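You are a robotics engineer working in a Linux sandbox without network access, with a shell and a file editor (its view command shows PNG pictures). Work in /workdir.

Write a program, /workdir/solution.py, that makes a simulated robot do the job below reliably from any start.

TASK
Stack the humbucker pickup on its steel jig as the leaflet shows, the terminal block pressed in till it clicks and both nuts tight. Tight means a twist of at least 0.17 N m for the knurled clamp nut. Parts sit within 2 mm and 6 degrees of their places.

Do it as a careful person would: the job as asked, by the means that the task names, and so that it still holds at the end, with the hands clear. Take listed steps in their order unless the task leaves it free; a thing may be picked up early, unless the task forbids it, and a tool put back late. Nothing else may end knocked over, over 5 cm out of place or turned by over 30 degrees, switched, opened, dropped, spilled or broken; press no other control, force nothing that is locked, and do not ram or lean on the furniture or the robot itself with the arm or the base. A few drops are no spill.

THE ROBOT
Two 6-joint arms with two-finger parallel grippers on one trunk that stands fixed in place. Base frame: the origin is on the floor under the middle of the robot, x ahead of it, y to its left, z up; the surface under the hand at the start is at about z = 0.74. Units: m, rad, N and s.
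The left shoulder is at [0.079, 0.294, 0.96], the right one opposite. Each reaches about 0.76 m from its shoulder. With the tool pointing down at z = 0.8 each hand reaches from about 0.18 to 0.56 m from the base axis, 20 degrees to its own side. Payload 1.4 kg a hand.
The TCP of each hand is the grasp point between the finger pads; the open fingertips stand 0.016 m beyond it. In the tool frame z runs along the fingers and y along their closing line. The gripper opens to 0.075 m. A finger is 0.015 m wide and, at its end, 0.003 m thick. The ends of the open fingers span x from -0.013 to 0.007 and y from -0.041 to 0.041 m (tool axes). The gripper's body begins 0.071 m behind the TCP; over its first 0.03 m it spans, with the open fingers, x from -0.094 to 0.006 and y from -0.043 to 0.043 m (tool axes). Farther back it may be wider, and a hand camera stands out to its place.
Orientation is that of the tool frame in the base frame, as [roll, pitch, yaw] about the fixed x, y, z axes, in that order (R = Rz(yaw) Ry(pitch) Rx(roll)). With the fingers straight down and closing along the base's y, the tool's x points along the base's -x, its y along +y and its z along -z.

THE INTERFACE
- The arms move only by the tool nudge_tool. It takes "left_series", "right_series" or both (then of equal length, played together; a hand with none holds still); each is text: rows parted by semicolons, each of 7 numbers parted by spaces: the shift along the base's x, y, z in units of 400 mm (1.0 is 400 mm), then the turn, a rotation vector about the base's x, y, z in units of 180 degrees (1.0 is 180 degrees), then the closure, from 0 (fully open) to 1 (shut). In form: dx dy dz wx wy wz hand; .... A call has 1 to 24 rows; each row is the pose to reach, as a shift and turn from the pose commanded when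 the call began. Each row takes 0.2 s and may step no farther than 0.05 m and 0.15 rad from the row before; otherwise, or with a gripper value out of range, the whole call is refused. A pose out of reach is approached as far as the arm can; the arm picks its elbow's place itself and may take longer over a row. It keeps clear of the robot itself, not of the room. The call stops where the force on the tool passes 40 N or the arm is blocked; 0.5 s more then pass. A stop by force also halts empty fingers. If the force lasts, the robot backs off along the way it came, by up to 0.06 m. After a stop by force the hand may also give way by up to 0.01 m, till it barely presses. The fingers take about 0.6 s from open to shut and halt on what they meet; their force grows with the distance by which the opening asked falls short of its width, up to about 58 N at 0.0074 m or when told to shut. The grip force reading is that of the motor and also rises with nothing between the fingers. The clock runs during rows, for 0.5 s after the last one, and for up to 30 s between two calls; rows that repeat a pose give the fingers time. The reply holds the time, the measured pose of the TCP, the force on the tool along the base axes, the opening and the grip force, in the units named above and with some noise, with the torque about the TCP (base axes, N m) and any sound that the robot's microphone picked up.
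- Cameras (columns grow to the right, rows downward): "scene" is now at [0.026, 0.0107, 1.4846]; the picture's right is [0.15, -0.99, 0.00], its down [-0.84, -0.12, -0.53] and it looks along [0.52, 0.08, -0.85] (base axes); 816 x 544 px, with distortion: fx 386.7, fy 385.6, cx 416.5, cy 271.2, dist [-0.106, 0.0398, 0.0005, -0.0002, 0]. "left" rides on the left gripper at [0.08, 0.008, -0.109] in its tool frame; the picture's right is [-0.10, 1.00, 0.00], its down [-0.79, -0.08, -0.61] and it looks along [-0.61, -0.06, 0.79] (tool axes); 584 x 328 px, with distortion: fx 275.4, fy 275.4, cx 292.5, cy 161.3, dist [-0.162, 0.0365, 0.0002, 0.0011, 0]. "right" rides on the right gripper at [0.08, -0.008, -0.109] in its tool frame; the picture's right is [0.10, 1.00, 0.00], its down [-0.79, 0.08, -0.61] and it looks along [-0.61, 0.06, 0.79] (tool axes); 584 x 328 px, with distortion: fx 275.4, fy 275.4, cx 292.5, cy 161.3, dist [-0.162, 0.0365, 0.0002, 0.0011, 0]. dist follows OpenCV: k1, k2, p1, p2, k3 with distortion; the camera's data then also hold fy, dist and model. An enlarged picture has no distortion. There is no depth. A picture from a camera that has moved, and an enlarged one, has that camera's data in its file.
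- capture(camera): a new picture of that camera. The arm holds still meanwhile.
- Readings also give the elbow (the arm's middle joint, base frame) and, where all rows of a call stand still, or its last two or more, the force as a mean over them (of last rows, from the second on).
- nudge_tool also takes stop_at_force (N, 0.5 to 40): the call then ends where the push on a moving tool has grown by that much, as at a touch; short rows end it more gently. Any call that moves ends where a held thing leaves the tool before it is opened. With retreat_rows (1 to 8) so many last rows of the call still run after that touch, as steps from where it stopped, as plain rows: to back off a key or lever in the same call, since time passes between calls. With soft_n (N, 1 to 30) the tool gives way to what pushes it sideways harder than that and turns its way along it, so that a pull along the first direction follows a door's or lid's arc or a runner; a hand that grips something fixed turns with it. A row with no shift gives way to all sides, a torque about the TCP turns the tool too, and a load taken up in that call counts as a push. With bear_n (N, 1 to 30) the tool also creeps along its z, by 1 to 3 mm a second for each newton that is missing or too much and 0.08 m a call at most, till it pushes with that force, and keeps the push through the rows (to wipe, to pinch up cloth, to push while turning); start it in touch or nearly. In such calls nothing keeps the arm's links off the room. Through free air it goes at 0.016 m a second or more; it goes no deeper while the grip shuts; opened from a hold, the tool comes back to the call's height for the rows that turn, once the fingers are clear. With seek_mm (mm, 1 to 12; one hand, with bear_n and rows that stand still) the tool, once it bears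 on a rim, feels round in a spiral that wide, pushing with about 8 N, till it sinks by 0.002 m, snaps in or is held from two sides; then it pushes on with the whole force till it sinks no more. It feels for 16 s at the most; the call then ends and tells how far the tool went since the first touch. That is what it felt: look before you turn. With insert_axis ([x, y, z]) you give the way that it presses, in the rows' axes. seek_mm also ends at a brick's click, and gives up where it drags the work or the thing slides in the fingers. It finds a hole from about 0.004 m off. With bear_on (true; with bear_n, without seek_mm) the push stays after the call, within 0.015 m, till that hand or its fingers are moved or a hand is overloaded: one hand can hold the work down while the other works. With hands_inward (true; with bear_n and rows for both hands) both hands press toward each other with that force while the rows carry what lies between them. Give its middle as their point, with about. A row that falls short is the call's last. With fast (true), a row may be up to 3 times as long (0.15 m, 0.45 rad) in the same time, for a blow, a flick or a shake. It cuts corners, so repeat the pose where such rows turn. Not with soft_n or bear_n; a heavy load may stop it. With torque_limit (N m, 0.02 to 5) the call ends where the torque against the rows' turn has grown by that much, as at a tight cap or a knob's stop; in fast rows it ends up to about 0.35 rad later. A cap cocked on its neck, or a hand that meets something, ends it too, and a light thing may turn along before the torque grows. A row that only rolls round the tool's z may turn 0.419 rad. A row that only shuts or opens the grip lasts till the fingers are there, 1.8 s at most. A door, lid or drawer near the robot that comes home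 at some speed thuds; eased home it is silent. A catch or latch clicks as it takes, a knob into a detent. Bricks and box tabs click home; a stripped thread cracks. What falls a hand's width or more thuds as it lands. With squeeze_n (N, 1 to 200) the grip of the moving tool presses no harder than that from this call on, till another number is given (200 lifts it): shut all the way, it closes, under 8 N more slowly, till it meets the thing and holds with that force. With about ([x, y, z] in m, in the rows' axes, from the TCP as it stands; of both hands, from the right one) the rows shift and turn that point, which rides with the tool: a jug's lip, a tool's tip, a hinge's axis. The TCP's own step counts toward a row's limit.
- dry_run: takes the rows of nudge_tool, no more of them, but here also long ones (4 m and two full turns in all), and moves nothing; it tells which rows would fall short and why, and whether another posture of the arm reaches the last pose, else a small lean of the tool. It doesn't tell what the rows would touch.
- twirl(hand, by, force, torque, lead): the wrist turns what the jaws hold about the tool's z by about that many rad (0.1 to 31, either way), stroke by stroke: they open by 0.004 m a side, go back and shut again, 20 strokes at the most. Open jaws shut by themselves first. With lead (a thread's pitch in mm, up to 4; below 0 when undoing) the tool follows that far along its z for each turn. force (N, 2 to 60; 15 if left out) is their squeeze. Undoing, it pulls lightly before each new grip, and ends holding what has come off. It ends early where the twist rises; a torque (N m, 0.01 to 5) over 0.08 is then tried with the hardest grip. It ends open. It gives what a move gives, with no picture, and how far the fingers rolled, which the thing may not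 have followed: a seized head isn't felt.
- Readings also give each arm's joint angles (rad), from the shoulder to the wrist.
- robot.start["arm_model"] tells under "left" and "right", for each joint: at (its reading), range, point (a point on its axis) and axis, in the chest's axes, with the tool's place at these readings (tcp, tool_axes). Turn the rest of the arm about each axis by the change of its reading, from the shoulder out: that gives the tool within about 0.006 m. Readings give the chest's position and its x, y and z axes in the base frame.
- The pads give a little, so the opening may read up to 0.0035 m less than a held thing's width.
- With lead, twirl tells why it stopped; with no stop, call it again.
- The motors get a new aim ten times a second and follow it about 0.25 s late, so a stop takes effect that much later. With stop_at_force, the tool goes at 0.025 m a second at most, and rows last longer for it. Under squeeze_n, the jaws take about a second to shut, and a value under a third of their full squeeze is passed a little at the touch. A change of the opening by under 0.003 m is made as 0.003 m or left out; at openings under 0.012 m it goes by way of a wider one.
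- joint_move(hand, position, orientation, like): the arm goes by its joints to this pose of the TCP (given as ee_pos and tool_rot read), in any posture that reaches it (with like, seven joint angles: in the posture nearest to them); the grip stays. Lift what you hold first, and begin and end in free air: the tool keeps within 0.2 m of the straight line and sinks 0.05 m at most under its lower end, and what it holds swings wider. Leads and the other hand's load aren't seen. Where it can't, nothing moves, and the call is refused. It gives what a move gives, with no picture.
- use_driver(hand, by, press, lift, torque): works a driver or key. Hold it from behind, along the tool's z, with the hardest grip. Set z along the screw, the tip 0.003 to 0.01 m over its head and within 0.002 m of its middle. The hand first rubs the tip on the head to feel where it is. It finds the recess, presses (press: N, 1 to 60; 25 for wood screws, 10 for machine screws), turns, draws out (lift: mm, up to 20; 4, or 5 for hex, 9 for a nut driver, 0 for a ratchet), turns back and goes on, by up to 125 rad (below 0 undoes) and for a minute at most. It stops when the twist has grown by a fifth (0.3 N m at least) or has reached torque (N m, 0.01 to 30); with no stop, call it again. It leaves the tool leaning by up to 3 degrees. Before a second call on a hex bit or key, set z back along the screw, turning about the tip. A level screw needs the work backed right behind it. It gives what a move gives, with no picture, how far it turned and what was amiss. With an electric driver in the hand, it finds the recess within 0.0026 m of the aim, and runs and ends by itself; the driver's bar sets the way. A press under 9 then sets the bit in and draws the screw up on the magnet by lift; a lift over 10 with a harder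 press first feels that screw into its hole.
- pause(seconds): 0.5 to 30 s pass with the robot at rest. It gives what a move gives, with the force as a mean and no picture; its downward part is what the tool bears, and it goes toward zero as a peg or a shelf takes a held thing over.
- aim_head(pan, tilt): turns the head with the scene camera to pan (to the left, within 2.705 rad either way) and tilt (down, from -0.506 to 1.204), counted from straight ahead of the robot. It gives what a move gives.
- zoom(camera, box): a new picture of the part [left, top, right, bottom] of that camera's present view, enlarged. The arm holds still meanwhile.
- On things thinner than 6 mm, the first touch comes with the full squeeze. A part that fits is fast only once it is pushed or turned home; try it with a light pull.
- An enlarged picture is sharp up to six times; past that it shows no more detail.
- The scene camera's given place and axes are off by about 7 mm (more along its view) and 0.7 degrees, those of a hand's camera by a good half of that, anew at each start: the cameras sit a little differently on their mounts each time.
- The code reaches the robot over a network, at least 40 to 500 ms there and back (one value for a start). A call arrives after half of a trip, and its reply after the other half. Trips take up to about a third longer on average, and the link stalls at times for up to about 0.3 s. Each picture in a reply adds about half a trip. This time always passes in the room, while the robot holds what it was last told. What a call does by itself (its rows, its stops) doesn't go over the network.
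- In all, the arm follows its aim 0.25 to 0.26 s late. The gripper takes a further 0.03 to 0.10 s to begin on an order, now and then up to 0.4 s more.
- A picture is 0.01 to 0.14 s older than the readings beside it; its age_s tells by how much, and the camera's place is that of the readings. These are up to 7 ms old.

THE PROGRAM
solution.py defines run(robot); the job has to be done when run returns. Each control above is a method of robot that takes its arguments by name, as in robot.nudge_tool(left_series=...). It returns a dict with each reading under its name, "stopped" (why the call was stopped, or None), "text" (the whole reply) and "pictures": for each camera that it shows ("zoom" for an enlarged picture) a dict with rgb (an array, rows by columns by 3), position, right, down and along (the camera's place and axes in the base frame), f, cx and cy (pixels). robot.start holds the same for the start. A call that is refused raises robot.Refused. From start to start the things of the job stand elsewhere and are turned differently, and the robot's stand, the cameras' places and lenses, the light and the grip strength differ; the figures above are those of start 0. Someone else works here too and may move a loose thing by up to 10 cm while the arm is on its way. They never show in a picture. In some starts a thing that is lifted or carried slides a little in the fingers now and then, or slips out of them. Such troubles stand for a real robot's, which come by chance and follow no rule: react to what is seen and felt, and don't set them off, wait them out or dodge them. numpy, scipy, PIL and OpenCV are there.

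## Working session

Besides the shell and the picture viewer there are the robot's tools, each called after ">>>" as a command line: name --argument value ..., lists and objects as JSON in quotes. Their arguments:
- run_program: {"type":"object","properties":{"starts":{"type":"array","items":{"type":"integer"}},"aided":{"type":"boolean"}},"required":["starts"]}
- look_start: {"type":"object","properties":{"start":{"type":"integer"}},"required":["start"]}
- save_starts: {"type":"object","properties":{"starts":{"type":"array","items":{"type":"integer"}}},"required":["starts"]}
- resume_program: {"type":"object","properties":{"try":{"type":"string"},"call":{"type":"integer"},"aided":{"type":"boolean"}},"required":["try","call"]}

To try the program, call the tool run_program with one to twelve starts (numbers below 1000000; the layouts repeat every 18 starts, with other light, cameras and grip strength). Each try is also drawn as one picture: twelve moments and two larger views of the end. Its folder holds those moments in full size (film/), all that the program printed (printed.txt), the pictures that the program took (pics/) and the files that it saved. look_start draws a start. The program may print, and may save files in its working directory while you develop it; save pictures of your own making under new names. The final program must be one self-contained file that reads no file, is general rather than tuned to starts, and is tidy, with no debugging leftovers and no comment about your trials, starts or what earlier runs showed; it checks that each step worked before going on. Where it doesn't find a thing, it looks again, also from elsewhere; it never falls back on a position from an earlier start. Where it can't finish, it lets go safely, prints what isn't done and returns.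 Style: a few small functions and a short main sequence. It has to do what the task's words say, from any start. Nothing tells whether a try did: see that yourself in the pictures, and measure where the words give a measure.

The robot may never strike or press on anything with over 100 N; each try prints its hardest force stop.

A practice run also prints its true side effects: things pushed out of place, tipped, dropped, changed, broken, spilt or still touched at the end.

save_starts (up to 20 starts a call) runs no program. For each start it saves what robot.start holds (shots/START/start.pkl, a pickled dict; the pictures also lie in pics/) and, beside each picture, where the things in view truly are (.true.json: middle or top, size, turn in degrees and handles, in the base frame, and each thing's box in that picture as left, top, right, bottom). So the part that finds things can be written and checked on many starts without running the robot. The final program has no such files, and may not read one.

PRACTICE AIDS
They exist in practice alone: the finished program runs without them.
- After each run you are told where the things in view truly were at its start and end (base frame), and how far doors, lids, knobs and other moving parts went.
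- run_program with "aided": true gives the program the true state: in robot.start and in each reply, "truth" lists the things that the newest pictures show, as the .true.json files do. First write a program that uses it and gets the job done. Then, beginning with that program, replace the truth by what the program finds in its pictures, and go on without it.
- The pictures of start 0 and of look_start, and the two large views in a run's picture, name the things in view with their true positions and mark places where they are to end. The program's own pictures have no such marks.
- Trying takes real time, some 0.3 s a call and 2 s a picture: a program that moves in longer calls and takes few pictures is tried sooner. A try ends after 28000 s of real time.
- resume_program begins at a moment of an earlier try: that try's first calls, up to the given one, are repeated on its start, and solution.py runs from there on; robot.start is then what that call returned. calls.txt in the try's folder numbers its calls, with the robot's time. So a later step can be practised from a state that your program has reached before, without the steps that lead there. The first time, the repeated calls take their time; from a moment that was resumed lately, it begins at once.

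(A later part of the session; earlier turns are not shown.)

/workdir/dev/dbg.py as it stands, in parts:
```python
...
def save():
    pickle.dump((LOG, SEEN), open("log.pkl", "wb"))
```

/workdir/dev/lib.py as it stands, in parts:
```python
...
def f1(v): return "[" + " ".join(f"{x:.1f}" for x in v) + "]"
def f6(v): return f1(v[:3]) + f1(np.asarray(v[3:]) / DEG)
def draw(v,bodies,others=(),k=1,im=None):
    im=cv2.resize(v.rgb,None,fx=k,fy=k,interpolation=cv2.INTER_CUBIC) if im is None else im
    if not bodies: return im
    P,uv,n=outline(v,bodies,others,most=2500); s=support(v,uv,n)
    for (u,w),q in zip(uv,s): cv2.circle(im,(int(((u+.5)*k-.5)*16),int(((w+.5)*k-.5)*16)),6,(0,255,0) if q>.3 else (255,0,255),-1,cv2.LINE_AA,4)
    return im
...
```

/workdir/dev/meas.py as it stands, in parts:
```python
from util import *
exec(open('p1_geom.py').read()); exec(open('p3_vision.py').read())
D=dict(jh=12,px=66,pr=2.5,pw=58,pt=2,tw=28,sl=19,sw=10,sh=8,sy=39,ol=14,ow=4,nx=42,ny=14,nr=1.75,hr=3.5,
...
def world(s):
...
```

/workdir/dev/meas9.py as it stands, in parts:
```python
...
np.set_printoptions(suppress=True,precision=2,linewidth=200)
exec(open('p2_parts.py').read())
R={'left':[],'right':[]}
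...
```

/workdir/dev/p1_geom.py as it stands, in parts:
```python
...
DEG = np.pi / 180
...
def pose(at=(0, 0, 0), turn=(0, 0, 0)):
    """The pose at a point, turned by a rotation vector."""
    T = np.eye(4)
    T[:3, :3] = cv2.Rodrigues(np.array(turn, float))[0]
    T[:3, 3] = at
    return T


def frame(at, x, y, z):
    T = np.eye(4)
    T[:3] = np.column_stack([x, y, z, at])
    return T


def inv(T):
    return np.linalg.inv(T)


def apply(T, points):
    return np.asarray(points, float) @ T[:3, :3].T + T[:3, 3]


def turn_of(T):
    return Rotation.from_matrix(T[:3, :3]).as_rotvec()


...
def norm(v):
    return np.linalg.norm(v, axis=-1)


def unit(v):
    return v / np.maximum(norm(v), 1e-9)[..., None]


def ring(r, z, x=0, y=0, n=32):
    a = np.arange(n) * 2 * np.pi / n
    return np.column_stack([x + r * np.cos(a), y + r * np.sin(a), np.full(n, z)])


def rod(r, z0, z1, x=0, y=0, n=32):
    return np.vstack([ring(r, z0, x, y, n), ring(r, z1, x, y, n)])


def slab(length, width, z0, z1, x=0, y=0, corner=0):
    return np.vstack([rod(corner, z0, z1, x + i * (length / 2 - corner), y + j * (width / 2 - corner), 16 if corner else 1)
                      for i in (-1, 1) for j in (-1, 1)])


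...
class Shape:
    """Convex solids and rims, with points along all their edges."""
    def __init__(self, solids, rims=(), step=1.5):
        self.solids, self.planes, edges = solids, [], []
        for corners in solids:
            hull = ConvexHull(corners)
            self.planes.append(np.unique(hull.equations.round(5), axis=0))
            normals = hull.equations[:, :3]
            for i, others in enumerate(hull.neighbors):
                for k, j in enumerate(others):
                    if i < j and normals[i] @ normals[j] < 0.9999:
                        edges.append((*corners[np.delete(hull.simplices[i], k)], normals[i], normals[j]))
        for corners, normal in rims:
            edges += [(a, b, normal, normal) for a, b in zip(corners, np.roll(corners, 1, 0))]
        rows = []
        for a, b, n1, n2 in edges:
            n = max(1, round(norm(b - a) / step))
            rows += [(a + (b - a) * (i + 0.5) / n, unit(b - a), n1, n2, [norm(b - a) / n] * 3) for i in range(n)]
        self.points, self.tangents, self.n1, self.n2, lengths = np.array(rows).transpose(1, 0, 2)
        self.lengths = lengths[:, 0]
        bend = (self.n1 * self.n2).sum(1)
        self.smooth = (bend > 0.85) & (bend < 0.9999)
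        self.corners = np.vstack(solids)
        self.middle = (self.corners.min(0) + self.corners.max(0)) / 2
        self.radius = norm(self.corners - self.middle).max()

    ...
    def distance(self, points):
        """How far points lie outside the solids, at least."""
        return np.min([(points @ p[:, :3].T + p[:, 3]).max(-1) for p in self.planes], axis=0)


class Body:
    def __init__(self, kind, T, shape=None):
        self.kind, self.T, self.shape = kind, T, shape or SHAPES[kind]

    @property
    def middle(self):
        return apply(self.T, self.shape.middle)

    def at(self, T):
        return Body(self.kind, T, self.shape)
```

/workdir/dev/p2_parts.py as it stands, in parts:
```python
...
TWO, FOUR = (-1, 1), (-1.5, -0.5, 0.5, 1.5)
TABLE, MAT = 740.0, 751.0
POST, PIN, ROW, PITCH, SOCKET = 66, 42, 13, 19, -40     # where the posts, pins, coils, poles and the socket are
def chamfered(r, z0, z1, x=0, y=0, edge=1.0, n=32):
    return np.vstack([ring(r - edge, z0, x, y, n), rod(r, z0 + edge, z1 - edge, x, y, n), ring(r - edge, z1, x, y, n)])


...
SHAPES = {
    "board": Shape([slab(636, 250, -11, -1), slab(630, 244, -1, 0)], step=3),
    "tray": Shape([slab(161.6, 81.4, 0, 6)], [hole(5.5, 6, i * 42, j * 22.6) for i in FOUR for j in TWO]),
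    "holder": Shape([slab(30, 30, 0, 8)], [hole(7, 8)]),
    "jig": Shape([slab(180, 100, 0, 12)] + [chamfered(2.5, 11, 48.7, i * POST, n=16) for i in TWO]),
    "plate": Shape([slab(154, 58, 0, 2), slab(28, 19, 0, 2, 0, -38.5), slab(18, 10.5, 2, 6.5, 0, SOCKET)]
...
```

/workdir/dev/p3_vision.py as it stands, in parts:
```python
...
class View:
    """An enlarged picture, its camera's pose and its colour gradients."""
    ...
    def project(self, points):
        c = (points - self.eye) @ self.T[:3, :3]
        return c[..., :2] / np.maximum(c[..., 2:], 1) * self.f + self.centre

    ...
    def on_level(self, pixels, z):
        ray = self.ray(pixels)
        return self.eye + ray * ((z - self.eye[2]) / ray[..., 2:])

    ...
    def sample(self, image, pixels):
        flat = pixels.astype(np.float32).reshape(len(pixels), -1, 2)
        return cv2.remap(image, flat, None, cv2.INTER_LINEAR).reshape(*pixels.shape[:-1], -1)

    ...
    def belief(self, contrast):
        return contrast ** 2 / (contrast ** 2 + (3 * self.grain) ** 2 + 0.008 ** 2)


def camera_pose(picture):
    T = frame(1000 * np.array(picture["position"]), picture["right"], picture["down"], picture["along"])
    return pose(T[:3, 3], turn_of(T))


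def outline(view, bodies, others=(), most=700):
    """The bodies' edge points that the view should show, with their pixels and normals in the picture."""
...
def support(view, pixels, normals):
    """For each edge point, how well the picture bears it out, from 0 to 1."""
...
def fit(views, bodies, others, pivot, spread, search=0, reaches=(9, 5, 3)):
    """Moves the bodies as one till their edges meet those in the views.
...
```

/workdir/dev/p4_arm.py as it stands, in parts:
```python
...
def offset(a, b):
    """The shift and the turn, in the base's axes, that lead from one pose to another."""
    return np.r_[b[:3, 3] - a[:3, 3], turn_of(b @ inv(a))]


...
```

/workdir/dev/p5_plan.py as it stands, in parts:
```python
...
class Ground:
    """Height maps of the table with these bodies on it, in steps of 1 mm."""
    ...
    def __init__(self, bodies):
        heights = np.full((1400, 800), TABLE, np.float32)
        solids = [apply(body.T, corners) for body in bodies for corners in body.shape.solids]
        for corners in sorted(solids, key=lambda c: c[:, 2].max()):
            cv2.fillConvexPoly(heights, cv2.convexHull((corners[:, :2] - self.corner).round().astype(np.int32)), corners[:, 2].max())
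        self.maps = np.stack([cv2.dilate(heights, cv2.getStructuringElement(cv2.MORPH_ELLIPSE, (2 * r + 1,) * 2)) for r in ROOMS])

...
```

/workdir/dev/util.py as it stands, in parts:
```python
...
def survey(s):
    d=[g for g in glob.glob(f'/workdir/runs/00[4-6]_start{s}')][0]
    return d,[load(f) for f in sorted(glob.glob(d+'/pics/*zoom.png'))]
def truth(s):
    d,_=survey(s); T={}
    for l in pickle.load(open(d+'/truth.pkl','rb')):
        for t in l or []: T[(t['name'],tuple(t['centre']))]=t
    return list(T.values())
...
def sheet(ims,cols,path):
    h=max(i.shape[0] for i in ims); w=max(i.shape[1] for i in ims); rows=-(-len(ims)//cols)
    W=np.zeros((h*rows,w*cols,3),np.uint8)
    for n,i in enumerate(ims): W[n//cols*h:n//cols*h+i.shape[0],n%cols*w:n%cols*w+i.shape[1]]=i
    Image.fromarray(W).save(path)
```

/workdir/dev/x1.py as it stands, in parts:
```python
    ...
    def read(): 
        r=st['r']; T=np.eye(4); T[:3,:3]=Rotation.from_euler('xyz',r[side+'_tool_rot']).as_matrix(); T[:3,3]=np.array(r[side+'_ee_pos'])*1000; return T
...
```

View /tmp/a.png

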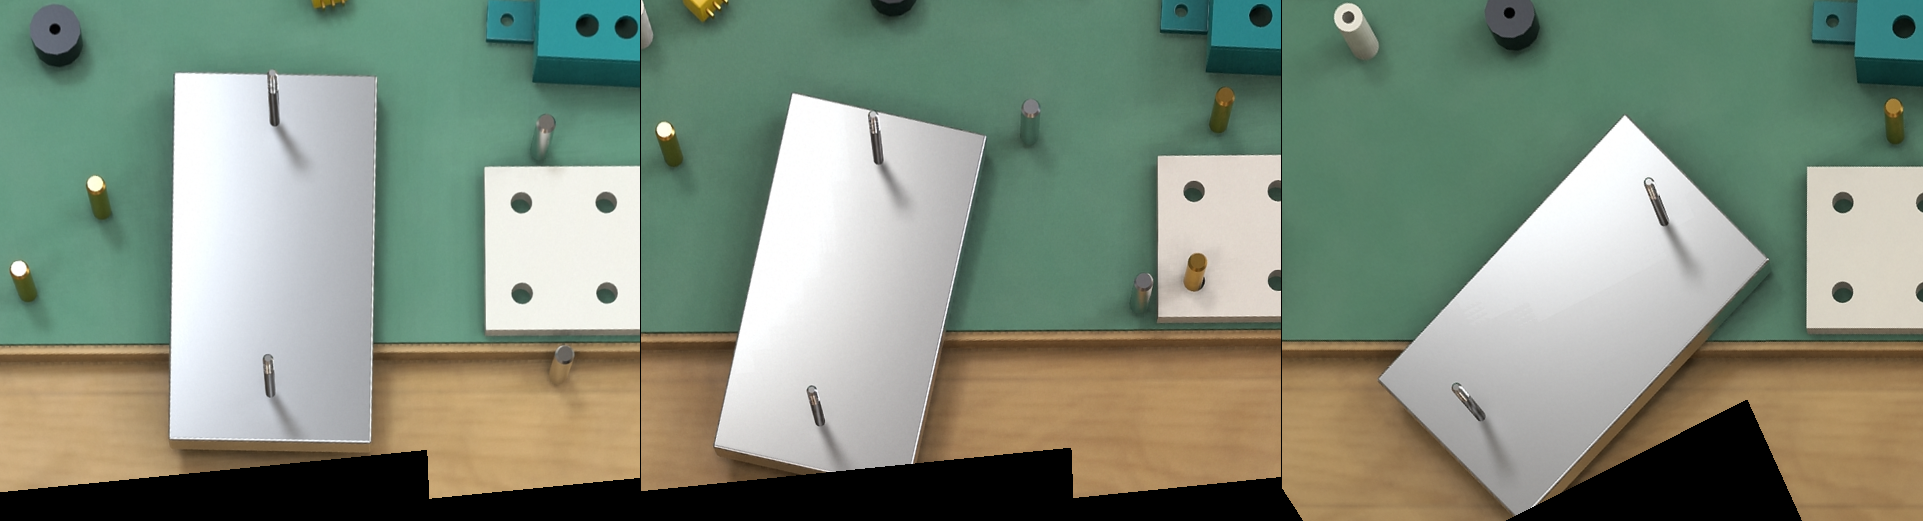

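```bash
cd /workdir/dev; python - <<'E'
import re
s=open('p1_geom.py').read()
s=s.replace("self.solids, self.planes, edges = solids, [], []","self.solids, self.rims, self.planes, edges = solids, rims, [], []")
s=s.replace('''    def __init__(self, kind, T, shape=None):
        self.kind, self.T, self.shape = kind, T, shape or SHAPES[kind]
''','''    def __init__(self, kind, T, shape=None, colour=""):
        self.kind, self.T, self.shape, self.colour = kind, T, shape or SHAPES[kind], colour

    @property
    def corners(self):
        return apply(self.T, self.shape.corners)
''').replace("return Body(self.kind, T, self.shape)","return Body(self.kind, T, self.shape, self.colour)")
open('p1_geom.py','w').write(s)
s=open('p2_parts.py').read()
s=s.replace('''Shape([slab(180, 100, 0, 12)] + [chamfered(2.5, 11, 48.7, i * POST, n=16) for i in TWO])''','''Shape([slab(179.4, 99.4, 0, 11.8)] + [np.vstack([rod(2.5, 11, 47.3, i * POST, n=16), ring(1.4, 49.3, i * POST, n=16)]) for i in TWO])''')
s=s.replace('''    "jig":''','''    "riser": Shape([slab(140, 50, 0, 9)]),
    "jig":''')
open('p2_parts.py','w').write(s)
s=open('p5_plan.py').read()
old=s[s.index("        solids = [apply(body.T, corners)"):s.index("        self.maps = np.stack")]
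new='''        tops = [(c[:, 2].max(), c, c[:, 2].max()) for body in bodies for c in (apply(body.T, c) for c in body.shape.solids)]
        tops += [(c[0, 2] + 0.5, c, body.T[2, 3]) for body in bodies if body.kind == "tray"
                 for c in (apply(body.T, c) for c, _ in body.shape.rims)]
        for _, corners, height in sorted(tops, key=lambda top: top[0]):
            cv2.fillConvexPoly(heights, cv2.convexHull((corners[:, :2] - self.corner).round().astype(np.int32)), height)
'''
s=s.replace(old,new)
open('p5_plan.py','w').write(s)
E
cat > p6_find.py <<'E'


# ---------------------------------------------------------------- finding the things

FIXED = {"tray": (212.8, -76.9, 0), "holder": (-120.3, 76.9, 0), "riser": (-220, -83, 0)}     # on the board, in its axes
MAT_COLOUR = np.array([0.415, 0.61, 0.535])
GRAIN, WAYS = 0.45, 8                # mm a pixel of the view from above, and how many directions of edges are told apart
FLAT, SIDE, END = (0, 0, 0), (90, 0, 0), (0, 90, 0)

# For each kind: its colours, and how it may lie, each way with the range of turns that look different.
LOOKS = {
    "jig": (["grey"], [(FLAT, 180)]),
    "plate": (["red"], [(FLAT, 360)]),
    "cover": (["teal"], [(FLAT, 180)]),
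    "coil": (["grey", "copper"], [(FLAT, 180), (SIDE, 180), ((25, 0, 0), 360), ((50, 0, 0), 360)]),
    "block": (["yellow"], [(SIDE, 360), (END, 360), (FLAT, 180), ((180, 0, 0), 180)]),
    "nut": (["dark"], [(FLAT, 1)]),
    "sleeve": (["grey"], [(FLAT, 1), (SIDE, 180)]),
    "pole": (["any"], [(FLAT, 1), (SIDE, 180)]),
}


def green(rgb):
    r, g, b = np.moveaxis(cv2.GaussianBlur(rgb, (0, 0), 1.5).astype(np.float32), -1, 0)
    return (g > 1.2 * r) & (g < 1.9 * r) & (g > 1.07 * b) & (g < 1.7 * b) & (g > 30)


def largest(mask, opening):
    """The outline of the largest patch of a mask, without what is thinner than the opening."""
    solid = np.zeros(mask.shape, np.uint8)
    cv2.drawContours(solid, cv2.findContours(mask.astype(np.uint8), cv2.RETR_EXTERNAL, cv2.CHAIN_APPROX_SIMPLE)[0], -1, 1, -1)
    solid = cv2.morphologyEx(solid, cv2.MORPH_OPEN, np.ones((opening, opening), np.uint8))
    patches = cv2.findContours(solid, cv2.RETR_EXTERNAL, cv2.CHAIN_APPROX_SIMPLE)[0]
    return max(patches, key=cv2.contourArea)[:, 0] if patches else np.zeros((0, 2), int)


class Overview(View):
    """Pictures from one eye, joined into one that looks straight down, with the edges that nothing explains yet."""

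    def __init__(self, views, middle, size=(540, 900)):
        eye, shape = views[0].eye, (np.array(size) / GRAIN).astype(int)
        self.T, self.f = frame(eye, -Y, -X, -Z), (eye[2] - MAT) / GRAIN
        self.centre = shape[::-1] / 2 + (middle - eye)[1::-1] / GRAIN
        corners = np.float32([[0, 0], [0, 1], [1, 0], [1, 1]] * shape[::-1])
        total, weights = np.zeros((*shape, 3), np.float32), np.full((*shape, 1), 1e-6, np.float32)
        for view in views:
            warp = cv2.getPerspectiveTransform(view.project(self.on_level(corners, MAT)).astype(np.float32), corners)
            inside = np.minimum(*np.meshgrid(*(np.minimum(np.arange(n), np.arange(n)[::-1]) for n in view.size)))
            rgb, weight = (cv2.warpPerspective(image.astype(np.float32), warp, tuple(shape[::-1])) for image in (view.rgb, inside))
            both = (weight > 2) & (weights[..., 0] > 2)
            gain = np.median((total / weights)[both] / (rgb[both] + 1e-3), axis=0) if both.any() else 1
            total += gain * rgb * weight[..., None]
            weights += weight[..., None]
        rgb = np.where(weights > 0.5, total / weights, total.sum((0, 1)) / weights.sum())
        white = np.median(rgb[green(rgb)], axis=0) / MAT_COLOUR
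        super().__init__({"rgb": (215 * rgb / white).clip(0, 255).astype(np.uint8), "f": self.f,
                          "cx": self.centre[0], "cy": self.centre[1]}, self.T)
        self.free = cv2.erode((weights[..., 0] > 0.5).astype(np.uint8), np.ones((9, 9), np.uint8))
        gx, gy = self.gx[::2, ::2], self.gy[::2, ::2]
        across = [norm(gx * np.cos(a) + gy * np.sin(a)) for a in (np.arange(WAYS, dtype=np.float32) * np.pi / WAYS)]
        self.edges = np.array([self.belief((across[i] - 0.8 * across[i - WAYS // 2]).clip(0)) for i in range(WAYS)])
        r, g, b = np.moveaxis(cv2.blur(self.rgb, (3, 3)) / np.float32(215), -1, 0) + 0.03
        grey = (r > 0.8 * g) & (r < 1.17 * g) & (b > 0.78 * g) & (b < 1.35 * g)
        self.colours = {"grey": grey, "dark": grey & (g < 0.55), "red": (r > 1.55 * g) & (b > 0.7 * g), "any": g > 0,
                        "teal": (g > 1.9 * r) & (b > 0.95 * g), "yellow": (b < 0.55 * g) & (r < 1.35 * g) & (r > 0.95 * g),
                        "copper": (r > 1.3 * g) & (b < 0.7 * g)}

    def cover(self, body, solids=slice(None)):
        """The pixels that some of a body's solids cover, as an index."""
        pixels = self.project(body.corners).clip(0, self.size - 1).astype(int)
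        low, label = pixels.min(0), np.zeros(np.ptp(pixels, axis=0)[::-1] + 1, np.uint8)
        parts = [apply(body.T, corners) for corners in body.shape.solids]
        for i in np.argsort([-norm(part.mean(0) - self.eye) for part in parts]):
            hull = cv2.convexHull((self.project(parts[i]) - low).round().astype(np.int32))
            cv2.fillConvexPoly(label, hull, int(i in range(len(parts))[solids]))
        rows, columns = np.nonzero(label)
        return rows + low[1], columns + low[0]

    def explain(self, body, others):
        """Takes a body's edges off the maps, and all of it where nothing could lie on it."""
        taken = np.zeros_like(self.free)
        columns, rows = outline(self, [body], others, 5000)[1].round().astype(int).T
        taken[rows, columns] = 1
        taken[self.cover(body, slice(1, None) if body.kind == "jig" else slice(0 if body.kind in BEARING else None))] = 1
        self.free &= 1 - cv2.dilate(taken, np.ones((5, 5), np.uint8))

    def guesses(self, kind, most):
        """Rough poses at which the free edges and the colours look most like a thing of this kind."""
        shape, (colours, ways) = SHAPES[kind], LOOKS[kind]
        slack = int(np.clip(shape.radius / 18, 1, 4))
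        edges = np.array([cv2.dilate(e * self.free[::2, ::2], np.ones((2 * slack + 1,) * 2, np.uint8)) for e in self.edges])
        width = int(min(np.ptp(shape.corners, axis=0)[:2]) / GRAIN / 2)
        seeds = cv2.blur(np.float32(self.coloured(kind) * self.free)[::2, ::2], (width, width)) > 0.45
        seeds &= cv2.blur(edges.mean(0), (int(shape.radius / GRAIN),) * 2) > (0.2 if kind == "pole" else 0.02)
        step = slack + (slack > 1)
        seeds = np.argwhere(seeds[::step, ::step]) * step
        tiles, found = (seeds // 80) @ [100, 1], []
        for tile in np.unique(tiles):
            here = seeds[tiles == tile]
            origin = 2 * here.mean(0)[::-1]
            for lie, span in ways:
                for yaw in np.arange(0, span * DEG - 1e-6, min(15 * DEG, 2 * slack / shape.radius)):
                    body = self.placed(kind, pose(turn=yaw * Z) @ pose(turn=np.array(lie) * DEG), origin)
                    _, pixels, normals = outline(self, [body], most=60)
                    way = (np.arctan2(normals[:, 1], normals[:, 0]) * WAYS / np.pi).round().astype(int) % WAYS
                    at = (here[:, None] + ((pixels - origin)[:, ::-1] / 2).round().astype(int)).clip(0, np.array(edges.shape[1:]) - 1)
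                    score = edges[way, at[..., 0], at[..., 1]].mean(1) if len(pixels) else np.zeros(1)
                    for _ in range(3 if kind == "pole" else 1):
                        best = here[score.argmax()]
                        found.append((score.max(), lie, self.placed(kind, body.T, 2 * best[::-1])))
                        score = score * (norm(here - best) > 8)
        chosen = []
        for score, lie, body in sorted(found, key=lambda guess: -guess[0]):
            near = [other for other in chosen if norm(other[1].middle - body.middle) < 0.5 * shape.radius]
            if len(chosen) < most and score > 0.3 and sum(other[0] == lie for other in near) < (1 if kind == "pole" else 2):
                chosen.append((lie, body))
        return [body for _, body in chosen]

    def coloured(self, kind):
        return np.any([self.colours[colour] for colour in LOOKS[kind][0]], axis=0)

    def placed(self, kind, turn, pixel):
        """A body on the level of the mat, turned so, with its middle at this pixel."""
        body = Body(kind, turn)
        return body.at(pose(self.on_level(pixel, MAT + body.middle[2] - body.corners[:, 2].min()) - body.middle) @ turn)

    def score(self, body, others):
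        """How well the picture bears a body out, from 0 to 1."""
        _, pixels, normals = outline(self, [body], others)
        cover = self.cover(body)
        if len(pixels) < 30 or not len(cover[0]):
            return 0
        columns, rows = pixels.round().astype(int).T
        edges = np.where(self.free[rows, columns], support(self, pixels, normals), 0.25).mean()
        colour = np.any([self.colours[colour][cover] for colour in LOOKS[body.kind][0]], axis=0).mean()
        return edges * min(1, colour / 0.6) * min(1, 0.3 + self.free[cover].mean())


BEARING = ("board", "tray", "riser")


def settle(body, eye, ground):
    """Slides a body along its line of sight till it rests on the ground."""
    ray = (eye - body.middle) / (eye - body.middle)[2]
    points = apply(body.T, body.shape.points[::3])
    points += unit(body.middle - points) * [2.5, 2.5, 0]
    low = body.corners[:, 2].min()
    level = MAT if ground.height(body.middle + (MAT - low) * ray) > MAT - 0.5 else TABLE
    lifts = level - low + np.arange(0, 40, 0.25)
    tried = points + lifts[:, None, None] * ray
    body.T = pose(lifts[np.argmax((ground.height(tried) - tried[..., 2]).max(1) < 0.7)] * ray) @ body.T


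def refine(view, body, others, ground, shift=3.0, search=0):
    """The body as it meets the view while resting on the ground, level and, where the ground is uneven, leaning."""
    uneven = np.ptp(ground.height(np.vstack([body.corners, body.middle]), 1)) > 3 or abs(body.T[2, :3]).max() < 0.99
    fits = []
    for lean in (1e-3, 0.2)[:1 + uneven]:
        for _ in range(2):
            settle(body, view.eye, ground)
            spread = [shift, shift, 0.05, lean, lean, 0.15]
            body = body.at(fit([view], [body], others, pose(body.middle), spread, search, (7, 4, 3))[0] @ body.T)
        settle(body, view.eye, ground)
        fits.append(body.at(body.T))
    return fits


def near(bodies, body, reach=40):
    return [other for other in bodies if other is not body and other.shape.distance(apply(inv(other.T), body.middle)) < body.shape.radius + reach]


def find_board(view):
    """The board with what is built on it; the view's pose is set right by it."""
    patch = largest(cv2.morphologyEx(green(view.rgb).astype(np.uint8), cv2.MORPH_CLOSE, np.ones((15, 15), np.uint8)), 25)
    if not len(patch):
        return []
    corners = view.on_level(cv2.boxPoints(cv2.minAreaRect(patch)), MAT)
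    along = unit(max(corners[1] - corners[0], corners[2] - corners[1], key=norm))
    along *= -np.sign(along[1])
    T = frame(corners.mean(0), along, np.cross(Z, along), Z)
    bodies = [Body("board", T)] + [Body(kind, T @ pose(at)) for kind, at in FIXED.items()]
    for search in (12, 0, 0):
        motion, share = fit([view], bodies[:3], [], T, [8, 8, 8, 0.015, 0.015, 0.015], search)
        view.T = inv(motion) @ view.T
    return bodies if share > 0.3 else []


def find_leaflet(view, board):
    """A wall where the leaflet stands, behind the board."""
    mask = view.colours["grey"] & ~view.colours["dark"]
    mask[view.cover(board)] = False
    mask[int(view.project(board.middle)[1]):] = False
    mask[0] = cv2.morphologyEx(mask[2:12].any(0)[None].astype(np.uint8), cv2.MORPH_CLOSE, np.ones((1, 300), np.uint8))[0]
    patch = largest(cv2.morphologyEx(mask.astype(np.uint8), cv2.MORPH_CLOSE, np.ones((7, 7), np.uint8)) | (np.arange(len(mask)) < 12)[:, None] & mask[0], 95)
    if not len(patch):
        return []
    foot = view.on_level(cv2.convexHull(patch)[:, 0], TABLE)
    return [Body("leaflet", np.eye(4), Shape([np.vstack([foot, foot + [25, 0, 120]])], step=20))]


def find(view, world, kind, count):
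    """Adds to the world the things of a kind that the view shows best, as many as are asked for at most."""
    ground, found = Ground(world), []
    bodies = [body for guess in view.guesses(kind, 4 + 4 * count) for body in refine(view, guess, near(world, guess), ground)]
    for _ in range(count if bodies else 0):
        scores = [view.score(body, near(world, body)) - 0.03 * (abs(body.T[2, :3]).max() < 0.9999) for body in bodies]
        best = bodies[np.argmax(scores)]
        best.score = max(scores); best.second = sorted([s for s, b in zip(scores, bodies) if norm(b.middle - best.middle) > 6] + [0])[-1]
        if max(scores) < 0.3:
            break
        view.explain(best, near(world, best))
        world.append(best)
        found.append(best)
    return found
E
cat > t_find.py <<'E'
from lib import *
import sys,time
COUNTS={'jig':1,'plate':1,'cover':1,'coil':2,'block':1,'nut':2,'sleeve':2,'pole':8}
NAMES={'jig':'potting jig','plate':'pickup base plate','cover':'pickup cover','coil':'pickup coil','nut':'knurled clamp nut','sleeve':'clamp sleeve','pole':'pole piece'}
def go(s):
    t0=time.time(); d,ps=survey(s); T=truth(s)
    pl=[t for t in T if t['name']=='pickup base plate'][0]['centre']; mid=np.array([pl[0]*1000+80,pl[1]*1000-220,751])
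    v=Overview([View(p,camera_pose(p)) for p in ps],mid); W=find_board(v); L=find_leaflet(v,W[0]); W+=L
    for b in W: v.explain(b,[])
    out=f'{s} leaf {[round(b.corners[:,0].min()-W[0].T[0,3]) for b in L]} t{time.time()-t0:.1f} '
    for k,n in COUNTS.items():
        t=time.time(); F=find(v,W,k,n)
        if k=='plate': off=1000*np.array(pl)-F[0].middle
        out+=f'| {k} '+' '.join(f'{b.score*100:.0f}' for b in F)+(f' ({F[-1].second*100:.0f})' if F else '')+(' MISSING' if len(F)<n else '')+(f' {time.time()-t:.0f}s' if 't' in sys.argv else '')
    bad=[]
    for t in T:
        k=[k for k,n in NAMES.items() if n==t['name']]
        if k:
            e=min([b.middle+off-1000*np.array(t['centre']) for b in W if b.kind==k[0]]+[np.ones(3)*99],key=norm)
            if norm(e)>3.5: bad.append(f"{k[0]}{t['centre']} tilt {t['tilt']} {f1(e)}")
    print(out,f'total {time.time()-t0:.0f}s off',f1(off),*bad,sep='  ',flush=True)
    pickle.dump([(b.kind,b.T,b.shape.solids if b.kind=='leaflet' else None) for b in W],open(f'/tmp/w{s}.pkl','wb'))
    im=draw(v,[b for b in W if b.kind!='riser']); Image.fromarray(im).save(f'/tmp/f{s}.png'); pickle.dump((v.rgb,v.f,v.centre,v.T),open(f'/tmp/v{s}.pkl','wb'))
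if __name__=='__main__':
    from multiprocessing import Pool
    cv2.setNumThreads(1)
    with Pool(2) as p: p.map(go,[int(a) for a in sys.argv[1:] if a.isdigit()] or range(18),1)
E
export OMP_NUM_THREADS=1 OPENBLAS_NUM_THREADS=1; time python t_find.py 0 7 t
```

```text
0 leaf [170] t1.6 | jig 91 (29) 1s| plate 68 (19) 1s| cover 96 (13) 0s| coil 81 79 (40) 5s| block 64 (31) 1s| nut 98 97 (8) 0s| sleeve 93 92 (32) 2s| pole 87 81 78 77 77 66 60 59 (55) 12s  total 23s off  [0.7 -3.9 0.9]  pole[0.407, -0.068, 0.762] tilt 0 [1.2 1.7 -5.4]  pole[0.383, -0.16, 0.745] tilt 90 [25.2 93.7 11.6]
7 leaf [165] t1.6 | jig 74 (29) 1s| plate 64 (27) 1s| cover 93 (20) 0s| coil 73 42 (41) 5s| block 79 (43) 1s| nut 98 97 (40) 0s| sleeve 91 73 (53) 1s| pole 89 76 74 72 71 65 63 62 (60) 13s  total 24s off  [-0.1 -3.0 0.9]  pole[0.383, -0.149, 0.745] tilt 90 [-3.9 2.0 6.2]  coil[0.491, 0.384, 0.754] tilt 37 [7.7 -1.9 0.3]  pole[0.62, -0.214, 0.762] tilt 0 [-4.5 0.5 1.4]  pole[0.493, -0.278, 0.751] tilt 0 [-4.4 1.3 1.7]
real	0m25.680s
user	0m49.021s
sys	0m0.864s
```

View /tmp/f7.png

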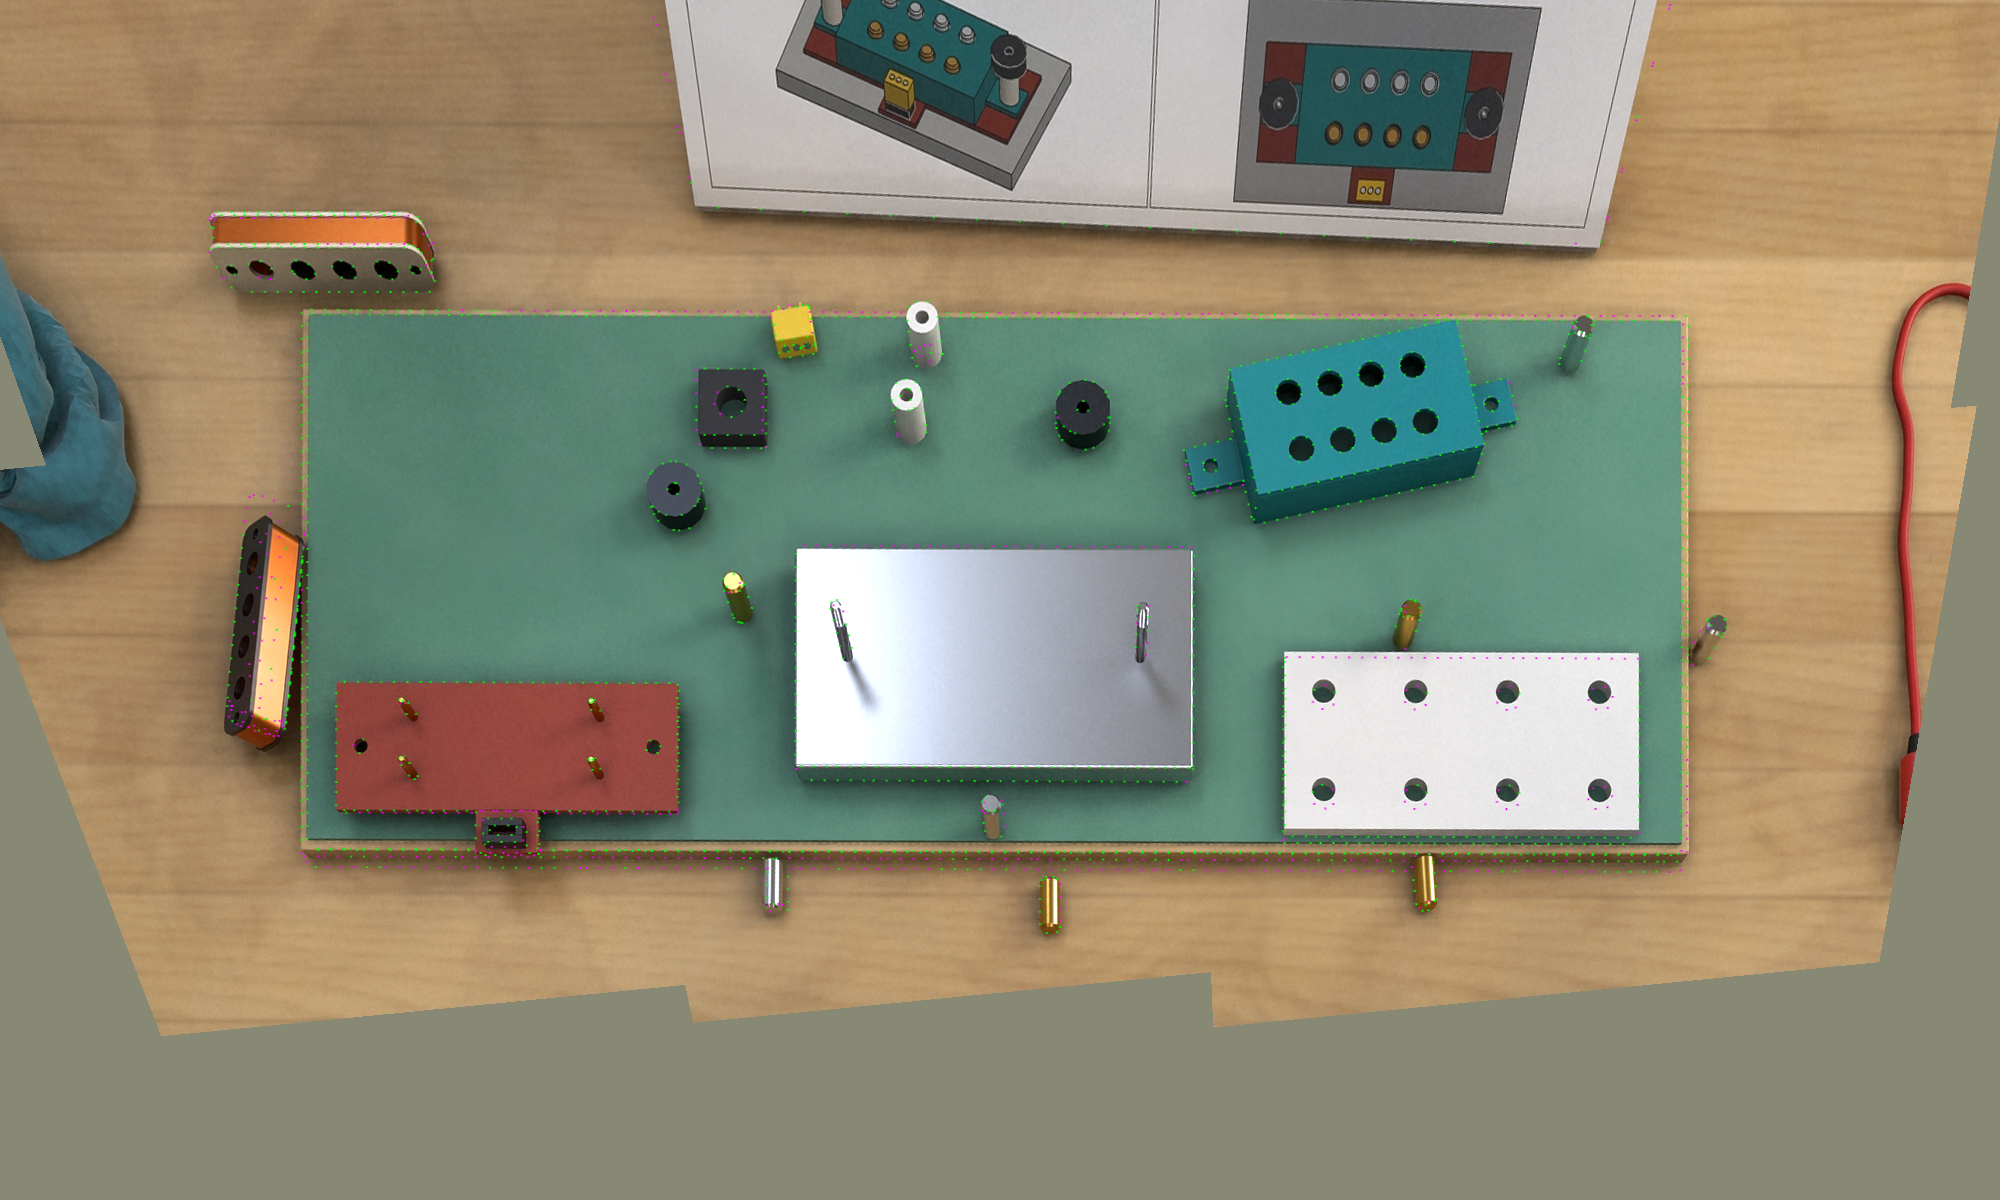

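```bash
cd /workdir/dev; python - <<'E'
s=open('p6_find.py').read()
old=s[s.index("    for search in (12, 0, 0):"):s.index("    return bodies if share > 0.3")]
new='''    mat = cv2.fillPoly(np.zeros_like(view.rgb), [patch], (255, 255, 255))
    mask = View({"rgb": mat, "f": view.f, "cx": view.centre[0], "cy": view.centre[1]}, view.T)
    spread = [8, 8, 8, 0.015, 0.015, 0.015]
    view.T = inv(fit([mask], [Body("mat", T)], [], T, spread, 0, (20, 10, 5, 3))[0]) @ view.T
    motion, share = fit([view], bodies[:3], [], T, spread, 0, (4, 3, 3))
    view.T = inv(motion) @ view.T
'''
s=s.replace(old,new)
s=s.replace("patch = largest(cv2.morphologyEx(green(view.rgb).astype(np.uint8), cv2.MORPH_CLOSE, np.ones((15, 15), np.uint8)), 25)","patch = largest(green(view.rgb), 5)")
open('p6_find.py','w').write(s)
s=open('p2_parts.py').read()
s=s.replace('''    "tray":''','''    "mat": Shape([slab(630, 244, -0.1, 0)], step=3),
    "tray":''')
open('p2_parts.py','w').write(s)
E
cat > /tmp/b.py <<'E'
import sys; sys.path.insert(0,'/workdir/dev')
from lib import *
ims=[]
for s in range(18):
    d,ps=survey(s); T=truth(s)
    pl=[t for t in T if t['name']=='pickup base plate'][0]['centre']; mid=np.array([pl[0]*1000+80,pl[1]*1000-220,751])
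    v=Overview([View(p,camera_pose(p)) for p in ps],mid); T0=v.T.copy(); W=find_board(v); L=find_leaflet(v,W[0])
    r=[]
    for b in W[:3]:
        M,sh=fit([v],[b],[],b.T,[2,2,.01,1e-4,1e-4,.01],0,(5,3,3)); r.append(f'{b.kind} {sh:.2f} '+f1(offset(b.T,M@b.T)[:2]))
    print(s,f1(W[0].T[:3,3]),f'{turn_of(W[0].T)[2]/DEG:.1f}','cam',f6(offset(T0,v.T)),*r,[round(b.corners[:,0].min()-W[0].T[0,3]) for b in L])
    if s in(7,0):
        im=draw(v,W[:3],k=2); 
        for p in ([-318,125,0],[318,125,0],[-318,-125,0],[310,-120,0]):
            u=(2*v.project(apply(W[0].T,p))).astype(int); ims.append(im[u[1]-130:u[1]+130,u[0]-200:u[0]+200])
sheet(ims,4,'/tmp/a.png')
E
rm -f /tmp/a.png; python /tmp/b.py
```

```text
0 [519.1 54.3 751.0] -90.0 cam [-7.6 2.4 -4.2][-0.1 -0.6 -0.1] board 0.84 [0.1 -0.1] tray 1.00 [-0.2 0.3] holder 0.87 [-1.1 -0.4] [171]
1 [522.7 44.1 751.0] -90.2 cam [-9.7 -0.8 -0.7][0.0 -0.5 0.0] board 0.80 [0.1 -0.1] tray 1.00 [-0.2 0.3] holder 0.99 [-1.2 -0.4] [171]
2 [512.3 62.0 751.0] -89.7 cam [-9.2 3.1 -17.8][-0.2 -1.2 -0.0] board 0.70 [0.1 -0.1] tray 0.99 [-0.2 0.3] holder 0.99 [-1.1 -0.3] [175]
3 [526.5 47.1 751.0] -90.0 cam [0.6 -7.0 -8.4][0.3 -0.3 0.2] board 0.83 [0.1 -0.0] tray 0.96 [-0.2 0.3] holder 0.97 [-1.1 -0.4] [158]
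4 [595.8 37.7 751.0] -90.5 cam [4.7 -3.9 2.0][0.0 0.3 0.0] board 0.77 [0.1 -0.0] tray 0.92 [-0.2 0.3] holder 0.99 [-1.0 -0.3] [184]
5 [533.0 153.8 751.0] -90.6 cam [-3.9 2.6 -7.5][-0.2 -0.6 0.0] board 0.86 [0.1 -0.0] tray 1.00 [-0.3 0.1] holder 0.96 [-1.1 -0.4] [159]
6 [532.1 36.6 751.0] -89.9 cam [1.6 -9.9 11.5][0.4 0.5 0.3] board 0.88 [0.1 -0.0] tray 1.00 [-0.3 0.1] holder 0.96 [-1.1 -0.3] [162]
7 [515.3 52.5 751.0] -90.3 cam [-22.1 4.5 6.2][-0.3 -1.0 -0.2] board 0.86 [0.1 -0.0] tray 0.99 [-0.2 0.4] holder 0.98 [-1.1 -0.4] [167]
8 [518.6 37.6 751.0] -89.6 cam [-13.9 -19.8 -7.2][0.8 -1.1 0.5] board 0.77 [0.1 -0.0] tray 0.99 [-0.2 0.3] holder 0.97 [-1.1 -0.3] [194]
9 [515.7 50.8 751.0] -89.7 cam [-11.8 -7.6 -17.2][0.4 -1.3 0.3] board 0.81 [0.1 -0.1] tray 0.92 [-0.2 0.3] holder 0.99 [-1.0 -0.3] [171]
10 [515.9 61.7 751.0] -90.4 cam [-11.9 5.8 -11.2][-0.3 -1.1 -0.1] board 0.67 [0.1 -0.0] tray 0.91 [-0.1 0.3] holder 0.98 [-1.1 -0.2] [160]
11 [509.5 131.5 751.0] -89.5 cam [-16.6 -26.2 -14.9][1.3 -1.5 0.8] board 0.76 [0.1 -0.1] tray 1.00 [-0.1 0.2] holder 0.99 [-1.0 -0.0] [189]
12 [512.1 235.6 751.0] -90.0 cam [-10.3 -12.3 -5.1][0.5 -0.7 0.3] board 0.71 [0.1 -0.3] tray 1.00 [-0.2 0.2] holder 0.99 [-1.1 0.1] [169]
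13 [520.2 144.3 751.0] -89.1 cam [-3.4 -16.2 -2.0][0.8 -0.3 0.5] board 0.80 [0.1 -0.2] tray 1.00 [-0.2 0.1] holder 0.99 [-1.1 -0.1] [174]
14 [522.6 146.1 751.0] -89.4 cam [16.0 -6.8 5.4][0.4 1.0 0.3] board 0.73 [0.0 -0.4] tray 0.72 [-0.0 0.6] holder 0.45 [-0.4 1.6] [131]
15 [510.5 96.6 751.0] -89.9 cam [-20.2 -4.1 -6.4][0.2 -1.3 0.1] board 0.88 [0.1 -0.1] tray 1.00 [-0.2 0.3] holder 1.00 [-1.1 -0.4] [156]
16 [509.2 239.0 751.0] -89.5 cam [-19.5 -11.7 11.1][0.3 -0.6 0.2] board 0.87 [0.1 -0.1] tray 1.00 [-0.3 0.1] holder 0.92 [-1.2 0.0] [160]
17 [516.6 29.5 751.0] -90.6 cam [-8.3 -25.1 -13.3][1.1 -1.0 0.6] board 0.74 [0.1 -0.0] tray 0.98 [-0.1 0.2] holder 0.99 [-1.1 -0.3] [158]
```

View /tmp/a.png

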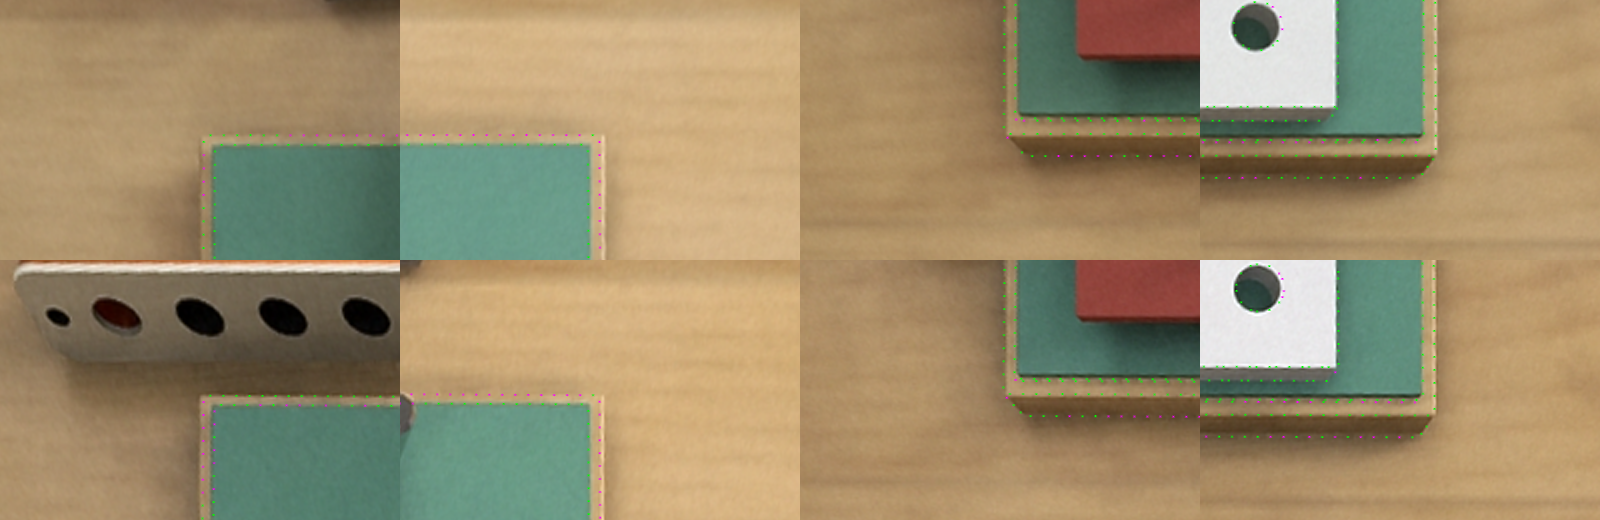

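```bash
cd /workdir/dev; cat > /tmp/b2.py <<'E'
import sys; sys.path.insert(0,'/workdir/dev')
from lib import *
N={'potting jig':'jig','pickup base plate':'plate','pickup cover':'cover'}
prof={}; res=[]
for s in range(18):
    d,ps=survey(s); T=truth(s)
    pl=[t for t in T if t['name']=='pickup base plate'][0]['centre']; mid=np.array([pl[0]*1000+92.7,pl[1]*1000-220,751])
    v=Overview([View(p,camera_pose(p)) for p in ps],mid); T0=v.T.copy(); W=find_board(v)
    M=pose(mid,-np.pi/2*Z)@inv(W[0].T); v.T=M@v.T
    B=[]
    for t in T:
        if t['name'] in N and t['tilt']==0:
            k=N[t['name']]; R=pose(turn=t['yaw']*DEG*Z); c=1000*np.array(t['centre'])-apply(R,SHAPES[k].middle); c[2]=760 if k=='plate' else 751
            B.append(Body(k,pose(c)@R))
    # alternate: camera from all, each body free in plane with weak prior
    for it in range(4):
        M,sh=fit([v],B,[],pose(mid),[8,8,8,.015,.015,.015],3 if it==0 else 0,(5,3,3)); v.T=inv(M)@v.T
        for b in B: b.T=fit([v],[b],[],pose(b.middle),[.01,.01,.01,1e-4,1e-4,.01],0,(3,3))[0]@b.T
    if len(B)<3: continue
    def line(name,pts,dirn):
        t=np.arange(-8,8.01,.1); P=pts[:,None]+t[:,None]*dirn; c=v.sample(v.rgb.astype(np.float32),v.project(P+mid)); prof.setdefault(name,[]).append(np.median(c,0))
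    a=np.linspace(-1,1,80)[:,None]
    line('far',a*[0,300,0]+[122,0,0],X); line('near',a*[0,300,0]+[-122,0,0],-X); line('left',a*[110,0,0]+[0,315,0],Y); line('right',a*[110,0,0]+[0,-315,0],-Y)
    r=[]
    for k,at in FIXED.items():
        if k=='riser': continue
        b=Body(k,pose(mid,-np.pi/2*Z)@pose(at)); M,sh=fit([v],[b],[],b.T,[2,2,.01,1e-4,1e-4,.01],2,(5,3,3)); r+=list(offset(b.T,M@b.T)[:2])
    res.append(np.r_[r,offset(T0,v.T)*[1,1,1,57.3,57.3,57.3]])
print(np.mean(res,0).round(2).tolist(),np.std(res,0).round(2).tolist())
t=np.arange(-8,8.01,.1)
for k,p in prof.items():
    out=[]
    for q in p:
        g=norm(np.gradient(np.log(q+25),axis=0)); g=cv2.GaussianBlur(g[None],(0,0),2)[0]; pk=[i for i in range(1,len(g)-1) if g[i]>g[i-1] and g[i]>=g[i+1]]; pk=sorted(sorted(pk,key=lambda i:-g[i])[:4 if k=='near' else 2]); out.append(t[pk])
    print(k,np.median(out,0).round(2).tolist(),np.std(out,0).round(2).tolist())
E
python /tmp/b2.py
```

```text
[-0.28, 0.21, 0.14, -0.21, -12.6, 0.28, -4.57, 0.24, -0.75, -0.01] [0.48, 0.19, 0.17, 0.13, 6.26, 5.1, 9.24, 0.43, 0.56, 0.39]
far [1.2, 3.1] [0.24, 0.36]
near [-6.6, -1.5, -0.6, 3.8] [0.73, 1.11, 0.38, 0.34]
left [0.8, 3.2] [0.39, 0.38]
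right [0.6, 3.7] [0.15, 0.36]
```

```bash
cd /workdir/dev; python - <<'E'
s=open('/tmp/b2.py').read()
s=s.replace("W=find_board(v)\n    M=pose(mid,-np.pi/2*Z)@inv(W[0].T); v.T=M@v.T","pass")
s=s.replace("    # alternate","    for sr in (25,3): v.T=inv(fit([v],B,[],pose(mid),[15,15,8,.01,.01,.01],sr)[0])@v.T\n    # alternate")
open('/tmp/b2.py','w').write(s)
E
python /tmp/b2.py; python - <<'E'
import sys; sys.path.insert(0,'/workdir/dev')
from lib import *
for s in (0,3):
    d,ps=survey(s)
    for p in ps: print(p['rgb'].shape,p['f'],p['cx'],p['cy'],p['position'].round(4).tolist(),p['along'].round(4).tolist())
E
```

```text
[-0.14, 0.25, 0.05, -0.37, -11.82, 2.18, -5.47, 0.14, -0.83, -0.08] [0.78, 0.38, 0.25, 0.42, 6.39, 9.24, 8.21, 0.55, 0.59, 0.49]
far [1.2, 3.0] [2.1, 1.39]
near [-6.6, -1.8, -0.6, 3.8] [1.22, 1.15, 0.43, 0.63]
left [0.8, 3.2] [0.64, 0.63]
right [0.6, 3.8] [0.42, 0.46]
(542, 816, 3) 2078.6 1028.7 166.8 [0.029, 0.0076, 1.4874] [0.5542, 0.0561, -0.8305]
(542, 816, 3) 2129.2 413.5 107.5 [0.029, 0.0076, 1.4874] [0.5542, 0.0561, -0.8305]
(542, 816, 3) 2067.8 -222.1 56.6 [0.029, 0.0076, 1.4874] [0.5542, 0.0561, -0.8305]
(542, 816, 3) 2081.4 925.1 504.8 [0.029, 0.0076, 1.4874] [0.5542, 0.0561, -0.8305]
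(542, 816, 3) 2112.8 368.9 465.7 [0.029, 0.0076, 1.4874] [0.5542, 0.0561, -0.8305]
(542, 816, 3) 2075.9 -196.5 416.3 [0.029, 0.0076, 1.4874] [0.5542, 0.0561, -0.8305]
(542, 816, 3) 2078.9 1027.9 159.0 [0.0292, 0.0075, 1.4875] [0.5559, 0.0554, -0.8294]
(542, 816, 3) 2112.0 413.3 102.5 [0.0292, 0.0075, 1.4875] [0.5559, 0.0554, -0.8294]
(542, 816, 3) 2067.3 -215.3 49.4 [0.0292, 0.0075, 1.4875] [0.5559, 0.0554, -0.8294]
(542, 816, 3) 2076.0 925.9 500.3 [0.0292, 0.0075, 1.4875] [0.5559, 0.0554, -0.8294]
(542, 816, 3) 2128.5 375.3 462.0 [0.0292, 0.0075, 1.4875] [0.5559, 0.0554, -0.8294]
(542, 816, 3) 2070.8 -189.1 414.6 [0.0292, 0.0075, 1.4875] [0.5559, 0.0554, -0.8294]
```

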